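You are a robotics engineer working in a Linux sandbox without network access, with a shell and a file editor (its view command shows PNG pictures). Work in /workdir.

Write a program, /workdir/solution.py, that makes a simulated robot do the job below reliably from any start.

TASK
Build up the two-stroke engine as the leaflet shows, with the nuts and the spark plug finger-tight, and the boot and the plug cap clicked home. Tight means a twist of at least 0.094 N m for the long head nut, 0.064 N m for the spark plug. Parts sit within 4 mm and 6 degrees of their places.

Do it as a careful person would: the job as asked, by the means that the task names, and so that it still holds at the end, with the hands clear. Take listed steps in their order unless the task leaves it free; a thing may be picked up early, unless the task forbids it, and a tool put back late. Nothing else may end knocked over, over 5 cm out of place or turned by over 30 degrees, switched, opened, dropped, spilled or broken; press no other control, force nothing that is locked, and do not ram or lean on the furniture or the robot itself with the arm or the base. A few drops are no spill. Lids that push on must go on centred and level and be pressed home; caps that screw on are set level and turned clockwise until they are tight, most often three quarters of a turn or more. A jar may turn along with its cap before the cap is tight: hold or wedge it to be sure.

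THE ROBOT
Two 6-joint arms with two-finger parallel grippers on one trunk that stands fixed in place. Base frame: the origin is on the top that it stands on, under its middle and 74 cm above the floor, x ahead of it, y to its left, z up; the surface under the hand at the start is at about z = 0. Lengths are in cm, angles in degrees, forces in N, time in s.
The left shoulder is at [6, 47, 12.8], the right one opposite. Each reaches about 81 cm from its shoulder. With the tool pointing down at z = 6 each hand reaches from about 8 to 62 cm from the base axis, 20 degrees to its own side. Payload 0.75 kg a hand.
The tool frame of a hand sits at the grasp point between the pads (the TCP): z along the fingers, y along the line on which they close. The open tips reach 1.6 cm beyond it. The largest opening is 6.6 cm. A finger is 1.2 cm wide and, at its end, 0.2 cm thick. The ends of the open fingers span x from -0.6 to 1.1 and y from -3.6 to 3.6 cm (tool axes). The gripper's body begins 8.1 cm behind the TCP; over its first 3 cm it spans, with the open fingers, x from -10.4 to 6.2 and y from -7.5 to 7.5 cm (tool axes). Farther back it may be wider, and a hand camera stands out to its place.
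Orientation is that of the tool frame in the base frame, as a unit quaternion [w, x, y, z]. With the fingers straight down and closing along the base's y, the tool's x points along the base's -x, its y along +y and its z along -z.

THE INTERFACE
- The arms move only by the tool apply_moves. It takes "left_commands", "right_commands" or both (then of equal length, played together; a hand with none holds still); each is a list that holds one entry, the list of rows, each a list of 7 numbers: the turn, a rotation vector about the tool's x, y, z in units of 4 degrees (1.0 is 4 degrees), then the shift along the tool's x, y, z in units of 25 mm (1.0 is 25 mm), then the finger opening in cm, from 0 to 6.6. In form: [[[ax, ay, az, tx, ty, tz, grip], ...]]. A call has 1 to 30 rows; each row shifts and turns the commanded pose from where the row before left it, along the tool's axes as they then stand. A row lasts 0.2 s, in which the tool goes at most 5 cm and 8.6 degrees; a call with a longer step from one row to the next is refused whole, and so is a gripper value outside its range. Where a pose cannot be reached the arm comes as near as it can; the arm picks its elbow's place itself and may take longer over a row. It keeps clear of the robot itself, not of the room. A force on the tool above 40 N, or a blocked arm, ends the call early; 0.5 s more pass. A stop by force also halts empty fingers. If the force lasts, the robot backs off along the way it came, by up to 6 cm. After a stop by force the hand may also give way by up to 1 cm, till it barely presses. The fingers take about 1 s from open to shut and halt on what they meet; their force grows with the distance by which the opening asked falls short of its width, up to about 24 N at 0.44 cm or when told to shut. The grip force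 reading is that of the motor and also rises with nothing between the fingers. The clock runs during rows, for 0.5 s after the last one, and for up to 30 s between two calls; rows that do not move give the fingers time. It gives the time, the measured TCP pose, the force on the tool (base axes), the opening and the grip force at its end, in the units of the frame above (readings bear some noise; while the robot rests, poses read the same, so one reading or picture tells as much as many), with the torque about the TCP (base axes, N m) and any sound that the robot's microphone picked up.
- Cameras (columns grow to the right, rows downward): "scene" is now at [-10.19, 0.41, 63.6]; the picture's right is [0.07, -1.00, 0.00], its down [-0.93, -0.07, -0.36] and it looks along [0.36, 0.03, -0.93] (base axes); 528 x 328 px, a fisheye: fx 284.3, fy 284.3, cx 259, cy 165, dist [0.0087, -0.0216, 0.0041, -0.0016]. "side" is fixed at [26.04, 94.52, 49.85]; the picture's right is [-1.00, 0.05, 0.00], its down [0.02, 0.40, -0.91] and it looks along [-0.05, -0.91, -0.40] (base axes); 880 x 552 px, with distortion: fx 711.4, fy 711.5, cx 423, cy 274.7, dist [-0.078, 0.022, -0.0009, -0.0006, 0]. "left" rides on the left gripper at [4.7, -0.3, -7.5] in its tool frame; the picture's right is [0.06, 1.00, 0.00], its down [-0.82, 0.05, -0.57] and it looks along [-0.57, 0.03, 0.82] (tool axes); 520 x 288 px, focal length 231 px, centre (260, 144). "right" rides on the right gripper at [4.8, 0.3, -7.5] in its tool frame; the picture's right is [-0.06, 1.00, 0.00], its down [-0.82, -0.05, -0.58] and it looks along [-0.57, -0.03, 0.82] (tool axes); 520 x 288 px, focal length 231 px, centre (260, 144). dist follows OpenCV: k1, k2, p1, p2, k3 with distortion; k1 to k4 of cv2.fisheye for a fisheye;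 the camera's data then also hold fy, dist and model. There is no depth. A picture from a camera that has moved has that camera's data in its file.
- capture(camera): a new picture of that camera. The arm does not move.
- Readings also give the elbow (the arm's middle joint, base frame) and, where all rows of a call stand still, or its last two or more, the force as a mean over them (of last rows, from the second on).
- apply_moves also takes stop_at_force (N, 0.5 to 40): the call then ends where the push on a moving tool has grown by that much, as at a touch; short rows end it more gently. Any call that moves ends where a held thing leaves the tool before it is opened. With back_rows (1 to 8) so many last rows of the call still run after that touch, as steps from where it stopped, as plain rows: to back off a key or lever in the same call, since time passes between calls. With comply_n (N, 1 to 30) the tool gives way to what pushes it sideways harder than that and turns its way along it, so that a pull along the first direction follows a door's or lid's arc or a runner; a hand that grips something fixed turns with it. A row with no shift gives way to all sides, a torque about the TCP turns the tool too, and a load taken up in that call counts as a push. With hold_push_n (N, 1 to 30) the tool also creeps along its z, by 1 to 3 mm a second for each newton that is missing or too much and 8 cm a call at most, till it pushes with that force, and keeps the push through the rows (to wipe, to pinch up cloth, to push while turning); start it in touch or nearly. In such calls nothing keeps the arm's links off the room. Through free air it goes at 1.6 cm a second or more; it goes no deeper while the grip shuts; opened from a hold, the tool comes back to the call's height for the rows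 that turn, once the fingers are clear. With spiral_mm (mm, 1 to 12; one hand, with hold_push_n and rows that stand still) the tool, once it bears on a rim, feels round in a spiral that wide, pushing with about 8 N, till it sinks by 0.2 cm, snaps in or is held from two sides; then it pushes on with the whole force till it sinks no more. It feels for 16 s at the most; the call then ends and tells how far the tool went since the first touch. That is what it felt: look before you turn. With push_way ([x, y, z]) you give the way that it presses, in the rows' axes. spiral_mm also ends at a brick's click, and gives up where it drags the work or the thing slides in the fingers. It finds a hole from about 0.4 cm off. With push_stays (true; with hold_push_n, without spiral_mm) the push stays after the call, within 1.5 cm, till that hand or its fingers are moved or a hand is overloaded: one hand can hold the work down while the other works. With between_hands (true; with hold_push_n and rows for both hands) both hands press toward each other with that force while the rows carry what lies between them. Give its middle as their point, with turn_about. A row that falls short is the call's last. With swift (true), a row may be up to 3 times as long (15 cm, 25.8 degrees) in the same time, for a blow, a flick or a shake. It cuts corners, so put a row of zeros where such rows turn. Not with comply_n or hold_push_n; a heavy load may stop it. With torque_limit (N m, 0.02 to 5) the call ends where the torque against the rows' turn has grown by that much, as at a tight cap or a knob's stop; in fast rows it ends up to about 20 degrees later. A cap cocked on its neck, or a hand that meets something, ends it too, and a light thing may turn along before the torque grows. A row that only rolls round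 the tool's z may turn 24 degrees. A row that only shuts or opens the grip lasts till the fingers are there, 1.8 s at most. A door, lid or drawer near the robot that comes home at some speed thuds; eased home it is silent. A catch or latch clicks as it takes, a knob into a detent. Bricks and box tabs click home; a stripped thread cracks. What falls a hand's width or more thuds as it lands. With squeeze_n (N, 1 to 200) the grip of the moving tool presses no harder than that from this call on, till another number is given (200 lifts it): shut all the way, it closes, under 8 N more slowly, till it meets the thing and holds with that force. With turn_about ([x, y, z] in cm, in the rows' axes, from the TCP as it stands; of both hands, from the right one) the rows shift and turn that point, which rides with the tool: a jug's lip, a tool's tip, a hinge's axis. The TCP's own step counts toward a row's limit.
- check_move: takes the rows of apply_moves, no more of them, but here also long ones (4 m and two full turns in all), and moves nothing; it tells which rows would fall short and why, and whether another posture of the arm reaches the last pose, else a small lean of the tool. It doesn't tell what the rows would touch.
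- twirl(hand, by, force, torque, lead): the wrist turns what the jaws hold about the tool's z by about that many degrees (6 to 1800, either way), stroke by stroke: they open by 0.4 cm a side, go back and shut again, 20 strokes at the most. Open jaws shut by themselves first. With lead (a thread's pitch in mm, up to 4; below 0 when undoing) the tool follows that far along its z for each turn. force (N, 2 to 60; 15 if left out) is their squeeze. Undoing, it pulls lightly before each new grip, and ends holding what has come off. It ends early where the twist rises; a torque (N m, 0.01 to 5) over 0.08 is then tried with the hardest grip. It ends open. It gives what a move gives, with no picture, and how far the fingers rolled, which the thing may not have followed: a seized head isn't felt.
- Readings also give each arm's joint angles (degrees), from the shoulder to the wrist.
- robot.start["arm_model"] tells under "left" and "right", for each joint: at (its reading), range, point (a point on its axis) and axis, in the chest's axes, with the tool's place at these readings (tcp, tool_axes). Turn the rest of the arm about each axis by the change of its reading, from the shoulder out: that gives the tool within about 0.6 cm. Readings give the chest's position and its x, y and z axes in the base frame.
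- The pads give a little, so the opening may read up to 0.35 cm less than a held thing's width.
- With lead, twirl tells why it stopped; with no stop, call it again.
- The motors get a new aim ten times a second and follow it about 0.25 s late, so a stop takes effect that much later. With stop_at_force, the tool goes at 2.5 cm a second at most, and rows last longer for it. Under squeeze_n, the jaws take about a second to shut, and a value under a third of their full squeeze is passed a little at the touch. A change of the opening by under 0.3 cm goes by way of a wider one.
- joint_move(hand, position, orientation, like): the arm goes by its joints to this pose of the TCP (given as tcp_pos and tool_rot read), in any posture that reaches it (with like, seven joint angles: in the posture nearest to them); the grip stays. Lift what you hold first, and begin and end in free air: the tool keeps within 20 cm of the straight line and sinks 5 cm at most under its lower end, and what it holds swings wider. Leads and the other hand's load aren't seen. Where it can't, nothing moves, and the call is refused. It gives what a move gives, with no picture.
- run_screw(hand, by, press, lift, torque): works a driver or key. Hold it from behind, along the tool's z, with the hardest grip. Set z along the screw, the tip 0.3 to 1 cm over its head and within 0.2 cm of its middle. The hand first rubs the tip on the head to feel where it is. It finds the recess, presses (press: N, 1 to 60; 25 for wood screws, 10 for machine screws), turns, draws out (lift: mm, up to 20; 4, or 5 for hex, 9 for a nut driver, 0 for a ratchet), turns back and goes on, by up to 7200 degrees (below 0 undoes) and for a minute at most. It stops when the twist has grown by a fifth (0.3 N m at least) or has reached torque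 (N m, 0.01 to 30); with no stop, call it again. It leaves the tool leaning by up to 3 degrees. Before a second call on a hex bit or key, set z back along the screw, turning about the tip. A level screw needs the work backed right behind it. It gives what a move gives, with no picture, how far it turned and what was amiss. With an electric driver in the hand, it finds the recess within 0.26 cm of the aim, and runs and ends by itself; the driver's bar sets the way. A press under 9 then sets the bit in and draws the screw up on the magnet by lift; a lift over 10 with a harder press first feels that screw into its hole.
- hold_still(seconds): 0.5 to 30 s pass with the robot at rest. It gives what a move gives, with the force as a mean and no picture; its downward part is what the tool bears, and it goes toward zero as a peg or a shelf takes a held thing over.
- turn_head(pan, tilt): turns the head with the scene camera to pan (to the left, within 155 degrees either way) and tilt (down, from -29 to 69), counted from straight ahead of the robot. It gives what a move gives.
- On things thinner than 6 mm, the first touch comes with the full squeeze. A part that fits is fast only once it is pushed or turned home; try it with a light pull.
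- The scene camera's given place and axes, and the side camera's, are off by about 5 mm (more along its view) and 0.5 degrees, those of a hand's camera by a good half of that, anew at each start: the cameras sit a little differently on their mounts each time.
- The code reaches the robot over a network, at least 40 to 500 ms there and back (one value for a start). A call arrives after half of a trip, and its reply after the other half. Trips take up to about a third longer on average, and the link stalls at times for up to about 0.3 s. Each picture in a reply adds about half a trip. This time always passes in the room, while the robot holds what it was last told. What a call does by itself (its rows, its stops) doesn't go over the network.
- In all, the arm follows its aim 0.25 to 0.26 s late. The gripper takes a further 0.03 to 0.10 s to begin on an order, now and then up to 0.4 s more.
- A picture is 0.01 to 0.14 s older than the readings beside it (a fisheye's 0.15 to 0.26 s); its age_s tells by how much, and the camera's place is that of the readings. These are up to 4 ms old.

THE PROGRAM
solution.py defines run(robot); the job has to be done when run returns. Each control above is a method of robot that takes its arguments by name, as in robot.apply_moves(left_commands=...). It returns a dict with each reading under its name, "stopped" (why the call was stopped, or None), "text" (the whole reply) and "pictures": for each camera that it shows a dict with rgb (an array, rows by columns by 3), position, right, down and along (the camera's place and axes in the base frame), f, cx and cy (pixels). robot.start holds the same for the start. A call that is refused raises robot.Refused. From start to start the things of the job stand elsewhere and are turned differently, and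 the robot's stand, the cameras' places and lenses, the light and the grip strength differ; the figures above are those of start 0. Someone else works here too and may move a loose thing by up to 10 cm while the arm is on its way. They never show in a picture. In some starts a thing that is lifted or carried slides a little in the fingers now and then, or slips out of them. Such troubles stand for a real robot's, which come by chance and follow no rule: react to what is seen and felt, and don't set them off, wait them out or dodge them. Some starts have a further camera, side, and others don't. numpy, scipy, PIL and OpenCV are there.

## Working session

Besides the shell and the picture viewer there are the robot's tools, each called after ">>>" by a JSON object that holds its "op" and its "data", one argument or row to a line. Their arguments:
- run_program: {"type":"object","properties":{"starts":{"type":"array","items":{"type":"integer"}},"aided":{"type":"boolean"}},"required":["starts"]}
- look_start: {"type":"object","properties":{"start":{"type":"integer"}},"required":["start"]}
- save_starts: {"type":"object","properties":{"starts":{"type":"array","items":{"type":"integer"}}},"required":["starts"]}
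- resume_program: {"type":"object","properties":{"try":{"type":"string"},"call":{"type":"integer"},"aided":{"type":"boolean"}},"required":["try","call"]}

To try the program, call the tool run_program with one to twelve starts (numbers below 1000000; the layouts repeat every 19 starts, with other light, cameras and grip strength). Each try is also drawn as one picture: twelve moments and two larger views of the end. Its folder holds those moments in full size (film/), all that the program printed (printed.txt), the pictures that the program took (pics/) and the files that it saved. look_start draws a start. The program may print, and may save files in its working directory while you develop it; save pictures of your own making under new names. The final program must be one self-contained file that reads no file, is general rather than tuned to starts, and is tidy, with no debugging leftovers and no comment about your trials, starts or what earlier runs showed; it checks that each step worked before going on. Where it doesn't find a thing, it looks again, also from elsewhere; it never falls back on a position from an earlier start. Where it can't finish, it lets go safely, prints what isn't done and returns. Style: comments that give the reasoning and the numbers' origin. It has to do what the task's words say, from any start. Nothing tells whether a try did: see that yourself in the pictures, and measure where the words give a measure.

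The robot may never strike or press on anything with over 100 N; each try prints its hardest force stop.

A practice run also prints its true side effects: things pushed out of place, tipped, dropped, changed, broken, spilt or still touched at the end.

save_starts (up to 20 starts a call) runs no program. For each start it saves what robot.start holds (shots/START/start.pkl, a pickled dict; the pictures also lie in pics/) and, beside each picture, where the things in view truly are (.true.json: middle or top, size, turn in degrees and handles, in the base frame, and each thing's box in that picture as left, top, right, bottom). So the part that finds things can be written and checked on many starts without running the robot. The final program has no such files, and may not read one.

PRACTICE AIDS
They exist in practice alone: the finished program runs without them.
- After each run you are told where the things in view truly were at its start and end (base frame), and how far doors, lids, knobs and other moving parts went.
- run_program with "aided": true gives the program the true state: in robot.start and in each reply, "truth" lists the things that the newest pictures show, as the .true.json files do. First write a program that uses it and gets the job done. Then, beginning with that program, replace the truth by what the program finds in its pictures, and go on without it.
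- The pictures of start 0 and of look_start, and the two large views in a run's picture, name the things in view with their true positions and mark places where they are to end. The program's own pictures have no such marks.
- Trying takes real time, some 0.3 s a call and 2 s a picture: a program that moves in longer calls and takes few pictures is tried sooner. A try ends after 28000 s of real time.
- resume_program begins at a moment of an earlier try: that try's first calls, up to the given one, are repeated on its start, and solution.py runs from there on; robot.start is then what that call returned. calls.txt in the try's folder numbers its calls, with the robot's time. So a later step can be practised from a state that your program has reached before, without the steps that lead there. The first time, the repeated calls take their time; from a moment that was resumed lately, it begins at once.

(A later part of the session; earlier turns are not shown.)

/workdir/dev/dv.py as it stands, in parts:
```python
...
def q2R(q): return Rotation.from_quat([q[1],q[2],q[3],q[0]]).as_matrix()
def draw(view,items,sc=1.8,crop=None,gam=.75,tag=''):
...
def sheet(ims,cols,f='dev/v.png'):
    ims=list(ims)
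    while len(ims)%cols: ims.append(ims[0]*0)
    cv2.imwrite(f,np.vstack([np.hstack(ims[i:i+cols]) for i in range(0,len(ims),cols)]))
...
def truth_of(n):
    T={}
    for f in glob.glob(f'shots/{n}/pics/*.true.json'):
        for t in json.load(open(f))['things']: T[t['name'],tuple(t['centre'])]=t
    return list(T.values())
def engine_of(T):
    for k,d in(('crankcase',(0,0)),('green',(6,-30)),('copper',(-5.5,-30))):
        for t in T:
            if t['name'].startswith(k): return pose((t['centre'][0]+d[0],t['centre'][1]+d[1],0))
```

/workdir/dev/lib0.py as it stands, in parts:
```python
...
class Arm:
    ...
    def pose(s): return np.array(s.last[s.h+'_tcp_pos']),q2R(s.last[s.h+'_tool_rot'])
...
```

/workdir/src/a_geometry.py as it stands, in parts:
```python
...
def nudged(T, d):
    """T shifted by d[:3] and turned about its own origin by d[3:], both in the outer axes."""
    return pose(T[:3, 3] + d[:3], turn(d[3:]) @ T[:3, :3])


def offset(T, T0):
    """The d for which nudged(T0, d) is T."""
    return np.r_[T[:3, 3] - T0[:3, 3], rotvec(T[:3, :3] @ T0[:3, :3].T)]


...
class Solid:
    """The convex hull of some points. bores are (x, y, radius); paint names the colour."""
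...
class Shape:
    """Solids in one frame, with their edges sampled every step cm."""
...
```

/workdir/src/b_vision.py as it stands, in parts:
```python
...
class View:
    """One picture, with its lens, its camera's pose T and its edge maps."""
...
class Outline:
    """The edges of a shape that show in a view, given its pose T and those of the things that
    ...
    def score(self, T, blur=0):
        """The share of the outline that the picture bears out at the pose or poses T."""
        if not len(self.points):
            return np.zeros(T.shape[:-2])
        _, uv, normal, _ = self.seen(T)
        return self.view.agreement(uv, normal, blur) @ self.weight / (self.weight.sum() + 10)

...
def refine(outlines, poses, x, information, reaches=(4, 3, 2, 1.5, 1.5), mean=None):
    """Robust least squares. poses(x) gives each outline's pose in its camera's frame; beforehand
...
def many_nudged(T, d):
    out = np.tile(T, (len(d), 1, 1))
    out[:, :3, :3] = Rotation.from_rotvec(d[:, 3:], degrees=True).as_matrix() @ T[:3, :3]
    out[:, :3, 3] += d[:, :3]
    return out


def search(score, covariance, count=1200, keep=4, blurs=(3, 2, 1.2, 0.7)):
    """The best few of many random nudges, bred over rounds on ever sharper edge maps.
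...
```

View /workdir/dev/v.png

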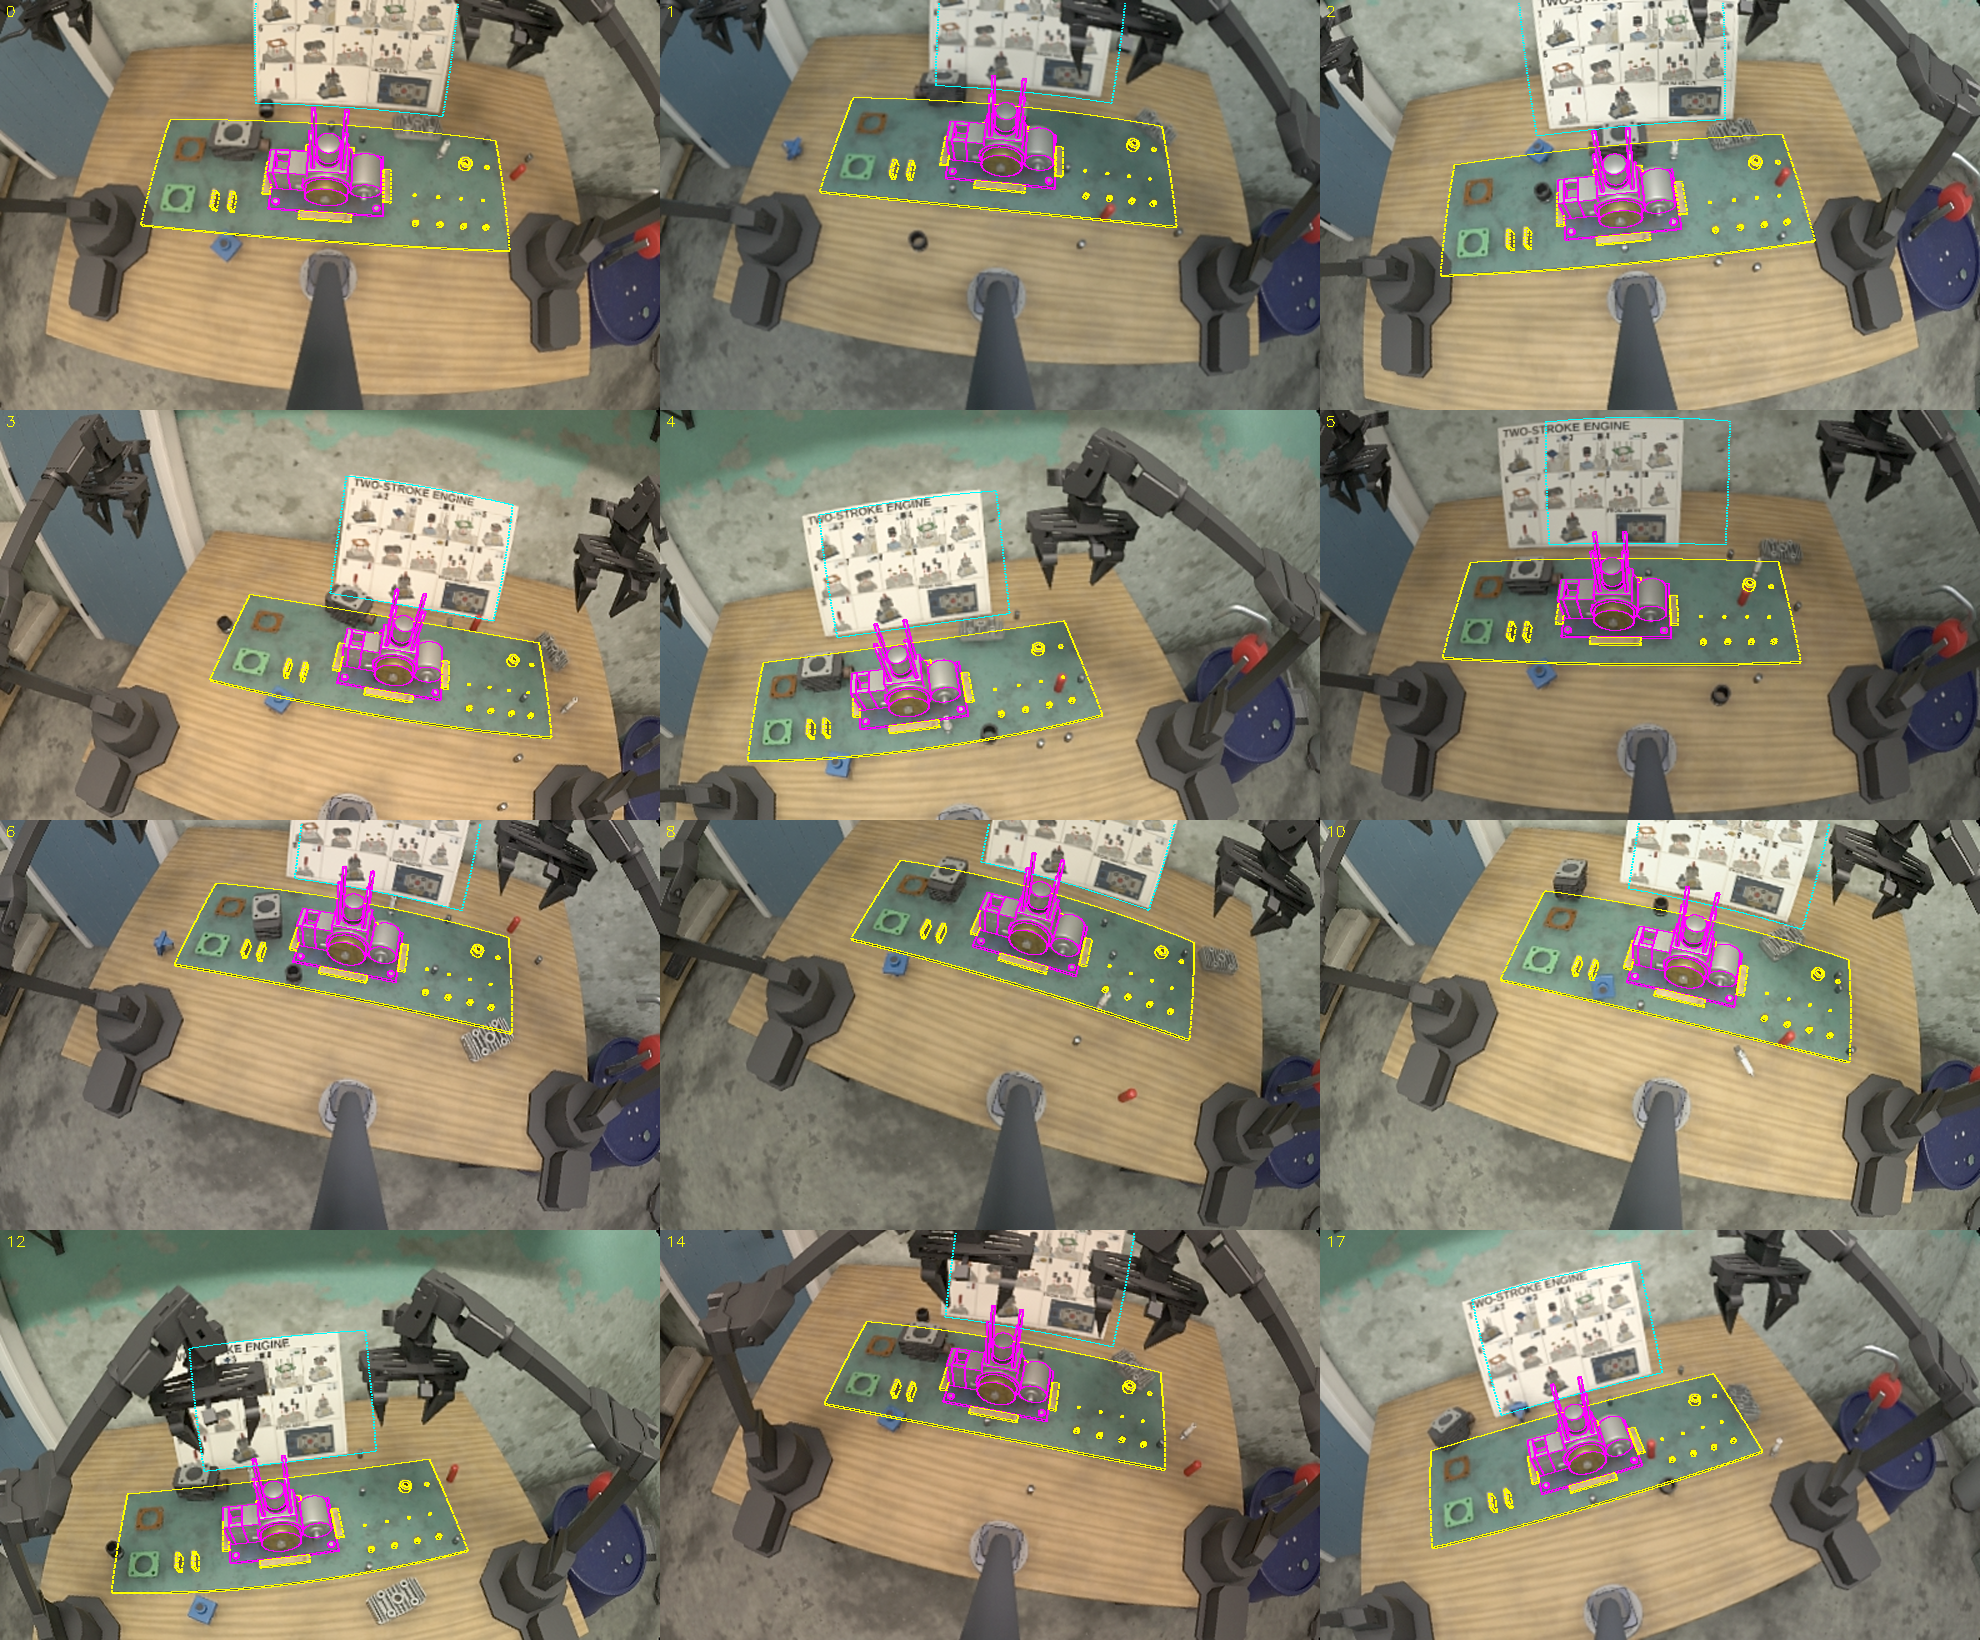

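```bash
cd /workdir; cat > dev/t.py <<'E'
exec(open('dev/dv.py').read())
from scipy.optimize import minimize
def leaflet(w=21.75,L=30.5,a=52,z=.1):
    d=np.array([np.cos(np.radians(a)),0,np.sin(np.radians(a))]); n=np.array([d[2],0,-d[0]])
    return Shape([Solid([np.array([0,y,z])+d*l+n*t for y in(-w,w) for l in(0,L) for t in(0,.02)],'grey')],.4)
LF=leaflet(); ims=[]; D=[]
for n in range(19):
    s=pickle.load(open(f'shots/{n}/start.pkl','rb')); E=engine_of(truth_of(n))
    v=View(s['pictures']['scene']); C=inv(v.T)@E
    O=[Outline(v,sh,C,[(o,C) for o in(CRANKCASE,BENCH) if o is not sh]) for sh in(CRANKCASE,BENCH)]
    ps=lambda d:inv(nudged(v.T,d))@E
    d=search(lambda d,b:sum(o.score(np.linalg.inv(many_nudged(v.T,d))@E,b) for o in O),np.diag([.5]*6)**2)[0]
    d,H=refine(O,lambda d:[ps(d)]*2,d,np.eye(6)/.25); C=ps(d)
    T=pose((19.5,0,0)); o=Outline(v,LF,C@T,[(CRANKCASE,C)])
    d=search(lambda d,b:o.score(C@many_nudged(T,d),b),np.diag([1,6,.01,.01,.01,1])**2,count=3000)[0]; D.append([v,C,nudged(T,d)])
cams=pickle.load(open('dev/ba0.pkl','rb'))[0]; L=pickle.load(open('runs/004_start0/log.pkl','rb'))
p=np.array([21.75,30.5,52,.1])
for it in range(3):
    LF=leaflet(*p)
    for e in D:
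        v,C,T=e; o=Outline(v,LF,C@T,[(CRANKCASE,C)]); d,H=refine([o],lambda d:[C@nudged(T,d)],np.zeros(6),np.diag([1,1,.01,.01,.01,1.])**-2 if 0 else np.diag(np.array([1,1,.01,.01,.01,1.])**-2)); e[2]=nudged(T,d)
    def f(p):
        sh=leaflet(*p); return -sum(Outline(v,sh,C@T).score(C@T,.8) for v,C,T in D)
    p=minimize(f,p,method='Nelder-Mead',options=dict(maxfev=60,initial_simplex=np.vstack([p,p+np.diag([.3,.5,2,.3])]))).x; print(p,f(p)/19)
print(np.array([offset(e[2],np.eye(4))[[0,1,5]] for e in D]).T)
LF=leaflet(*p); E=pose((19.5,1.5,0))
ims=[draw(View(L[i]['pic']),[(LF,inv(cams[i])@E@D[0][2])],1.25) for i in(7,8,17,16,52,46)]
sheet(ims+[draw(v,[(LF,C@T)],1.25)[:360,:650] for v,C,T in D[3:6]],3)
E
python dev/t.py
```

```text
[21.25 30.17 58.86  0.12] -0.6669640462648708
[21.2  30.25 59.63  0.14] -0.688779726287004
[21.18 30.24 59.74  0.18] -0.689137210198945
[[20.16 20.75 20.25 19.45 20.32 18.5  19.6  20.15 19.71 20.87 20.88 19.99 19.39 20.32 20.62 20.6  20.2  19.55 21.18]
 [-3.62 -1.67 -6.31 -4.3   0.01  7.27 -0.85 -2.06 -4.44 -2.21 -0.5  -8.46  2.89 -0.02 -2.01  3.53 -0.02 -1.57 -2.39]
 [ 0.76  0.74 -1.98 -0.97 -0.04 -0.57 -0.62 -1.15  1.28 -0.85 -1.13 -0.12  0.77  0.08  1.82 -0.44  0.05  0.55  0.22]]
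```

View /workdir/dev/v.png

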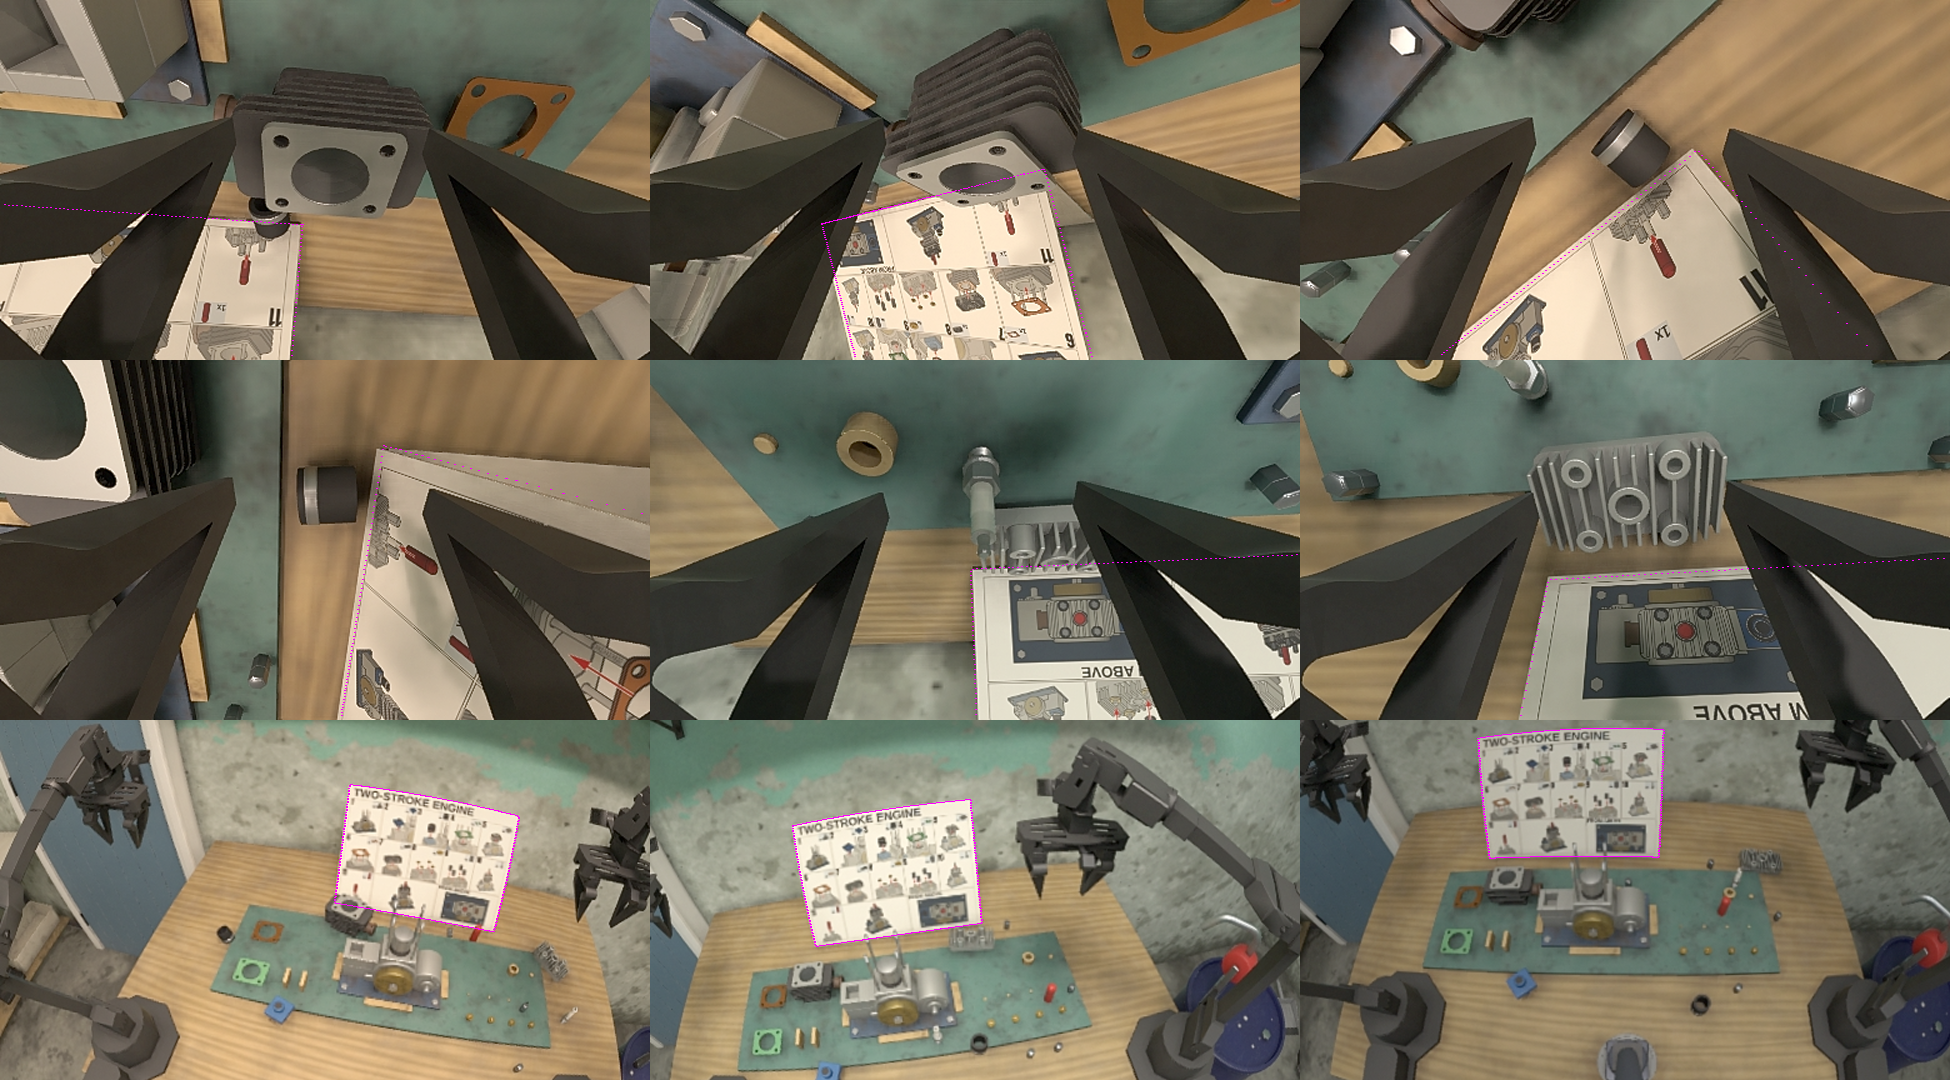

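```bash
cd /workdir; cat > dev/t.py <<'E'
exec(open('dev/dv.py').read())
np.set_printoptions(precision=3)
L=pickle.load(open('runs/004_start0/log.pkl','rb'))
print({k:v for k,v in L[3]['pic'].items() if k!='rgb'})
for h in('left','right'):
    M=[inv(pose(e['read'][h+'_tcp_pos'],q2R(e['read'][h+'_tool_rot'])))@View(e['pic']).T for e in L if e['hand']==h]
    A=np.array([offset(m,M[0]) for m in M]); print(h,M[0][:3,3]+A.mean(0)[:3],A.std(0)); print(A[:6])
for n in range(6):
    s=pickle.load(open(f'shots/{n}/start.pkl','rb')); print(n,s['chest position'],s['chest axes'][0],[s['pictures'][h]['f'] for h in('left','right')], [(inv(pose(s[h+'_tcp_pos'],q2R(s[h+'_tool_rot'])))@View(s['pictures'][h]).T)[:3,3] for h in('left','right')])
print(s['text'][:1500]); print(s['arm_model']['left'])
E
python dev/t.py
```

```text
{'position': array([15.81, 31.36, 10.85]), 'right': array([-0.056,  0.998, -0.011]), 'down': array([0.569, 0.041, 0.821]), 'along': array([ 0.82 ,  0.039, -0.571]), 'f': 230.8, 'cx': 260.0, 'cy': 144.0, 'age_s': 0.045}
left [ 4.758 -0.274 -7.477] [0.027 0.02  0.018 0.054 0.048 0.041]
[[ 0.     0.     0.     0.     0.     0.   ]
 [-0.013 -0.051 -0.024 -0.1    0.065 -0.021]
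 [ 0.035 -0.037  0.009 -0.107 -0.015  0.022]
 [-0.007 -0.058  0.029 -0.02   0.012 -0.058]
 [ 0.008 -0.063 -0.003 -0.003  0.099 -0.099]
 [-0.032 -0.027 -0.02  -0.017  0.089  0.006]]
right [ 4.759  0.331 -7.492] [0.03  0.024 0.013 0.048 0.042 0.05 ]
[[ 0.     0.     0.     0.     0.     0.   ]
 [ 0.003 -0.008 -0.019  0.083 -0.082  0.109]
 [-0.025 -0.033  0.017 -0.084  0.006  0.033]
 [-0.031  0.012 -0.001  0.008 -0.06   0.134]
 [-0.009 -0.104 -0.008  0.002 -0.135  0.016]
 [ 0.022 -0.02  -0.021  0.05  -0.03   0.144]]
0 [0.0, -0.01, 12.81] [1.0, 0.0004, 0.0] [230.8, 230.8] [array([ 4.719, -0.274, -7.455]), array([ 4.823,  0.293, -7.488])]
1 [0.0, -0.02, 12.81] [1.0, 0.0, 0.0] [230.8, 230.8] [array([ 4.77 , -0.305, -7.437]), array([ 4.693,  0.282, -7.499])]
2 [0.01, -0.02, 12.81] [1.0, 0.0004, 0.0] [230.8, 230.8] [array([ 4.74 , -0.264, -7.496]), array([ 4.798,  0.283, -7.477])]
3 [-0.0, -0.01, 12.79] [1.0, 0.0004, 0.0] [230.8, 230.8] [array([ 4.774, -0.254, -7.436]), array([ 4.809,  0.235, -7.455])]
4 [-0.0, 0.03, 12.79] [1.0, 0.0, 0.0] [230.8, 230.8] [array([ 4.814, -0.284, -7.424]), array([ 4.689,  0.254, -7.468])]
5 [0.01, 0.01, 12.81] [1.0, 0.0004, 0.0] [230.8, 230.8] [array([ 4.745, -0.281, -7.446]), array([ 4.824,  0.355, -7.457])]
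clock: 0.0
left_tcp_pos: [30.04, 46.92, 34.89]
left_tool_rot: [-0.009, -0.001, 1.0, 0.0]
left_wrist_force: [0.0, -1.0, 0.0]
left_ft_torque: [-0.01, 0.0, -0.01]
left_grip_width: 6.59
left_grasp_force: 0.0
left_joint angles: [0.3, -17.3, 0.0, 84.4, 0.0, 113.9, 0.2]
left_elbow: [3.09, 46.91, 43.17]
right_tcp_pos: [29.72, -29.51, 35.45]
right_tool_rot: [-0.007, -0.001, 1.0, -0.005]
right_wrist_force: [0.1, -0.1, 1.0]
right_ft_torque: [-0.04, 0.03, 0.01]
right_grip_width: 6.59
right_grasp_force: 0.1
right_joint angles: [36.4, -6.8, 0.0, 72.9, 0.1, 114.8, 36.2]
right_elbow: [7.76, -45.53, 43.35]
chest position: [0.01, 0.01, 12.81]
chest axes: [[1.0, 0.0004, 0.0], [-0.0004, 1.0, 0.0], [0.0, 0.0, 1.0]]
head pan, tilt: [0.7, 59.8]
{'at': [0.26, -17.27, 0.0, 84.44, -0.05, 113.88, 0.23], 'range': [[-175.0, 175.0], [-104.0, 70.0], [0.0, 0.0], [2.0, 178.0], [-175.0, 175.0], [-105.0, 126.0], [-175.0, 175.0]], 'point': [[6.0, 47.0, -4.8], [6.0, 47.0, 0.0], [6.0, 47.0, 0.0], [2.78, 47.01, 30.42], [21.21, 46.93, 38.18], [30.43, 46.89, 42.06], [30.24, 46.9, 31.59]], 'axis': [[0.0, 0.0, -1.0], [0.0046, 1.0, 0.0], [0.0, 0.0, 0.0], [0.0046, 1.0, 0.0], [-0.9217, 0.0042, -0.388], [0.0043, 1.0, 0.0008], [0.0184, -0.0009, 0.9998]], 'slides': [False, False, False, False, False, False, False], 'tcp': [30.07, 46.9, 22.09], 'tool_axes': [[-0.9998, -0.0005, 0.0176], [-0.0005, 1.0, 0.0009], [-0.0176, 0.0009, -0.9998]]}
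```

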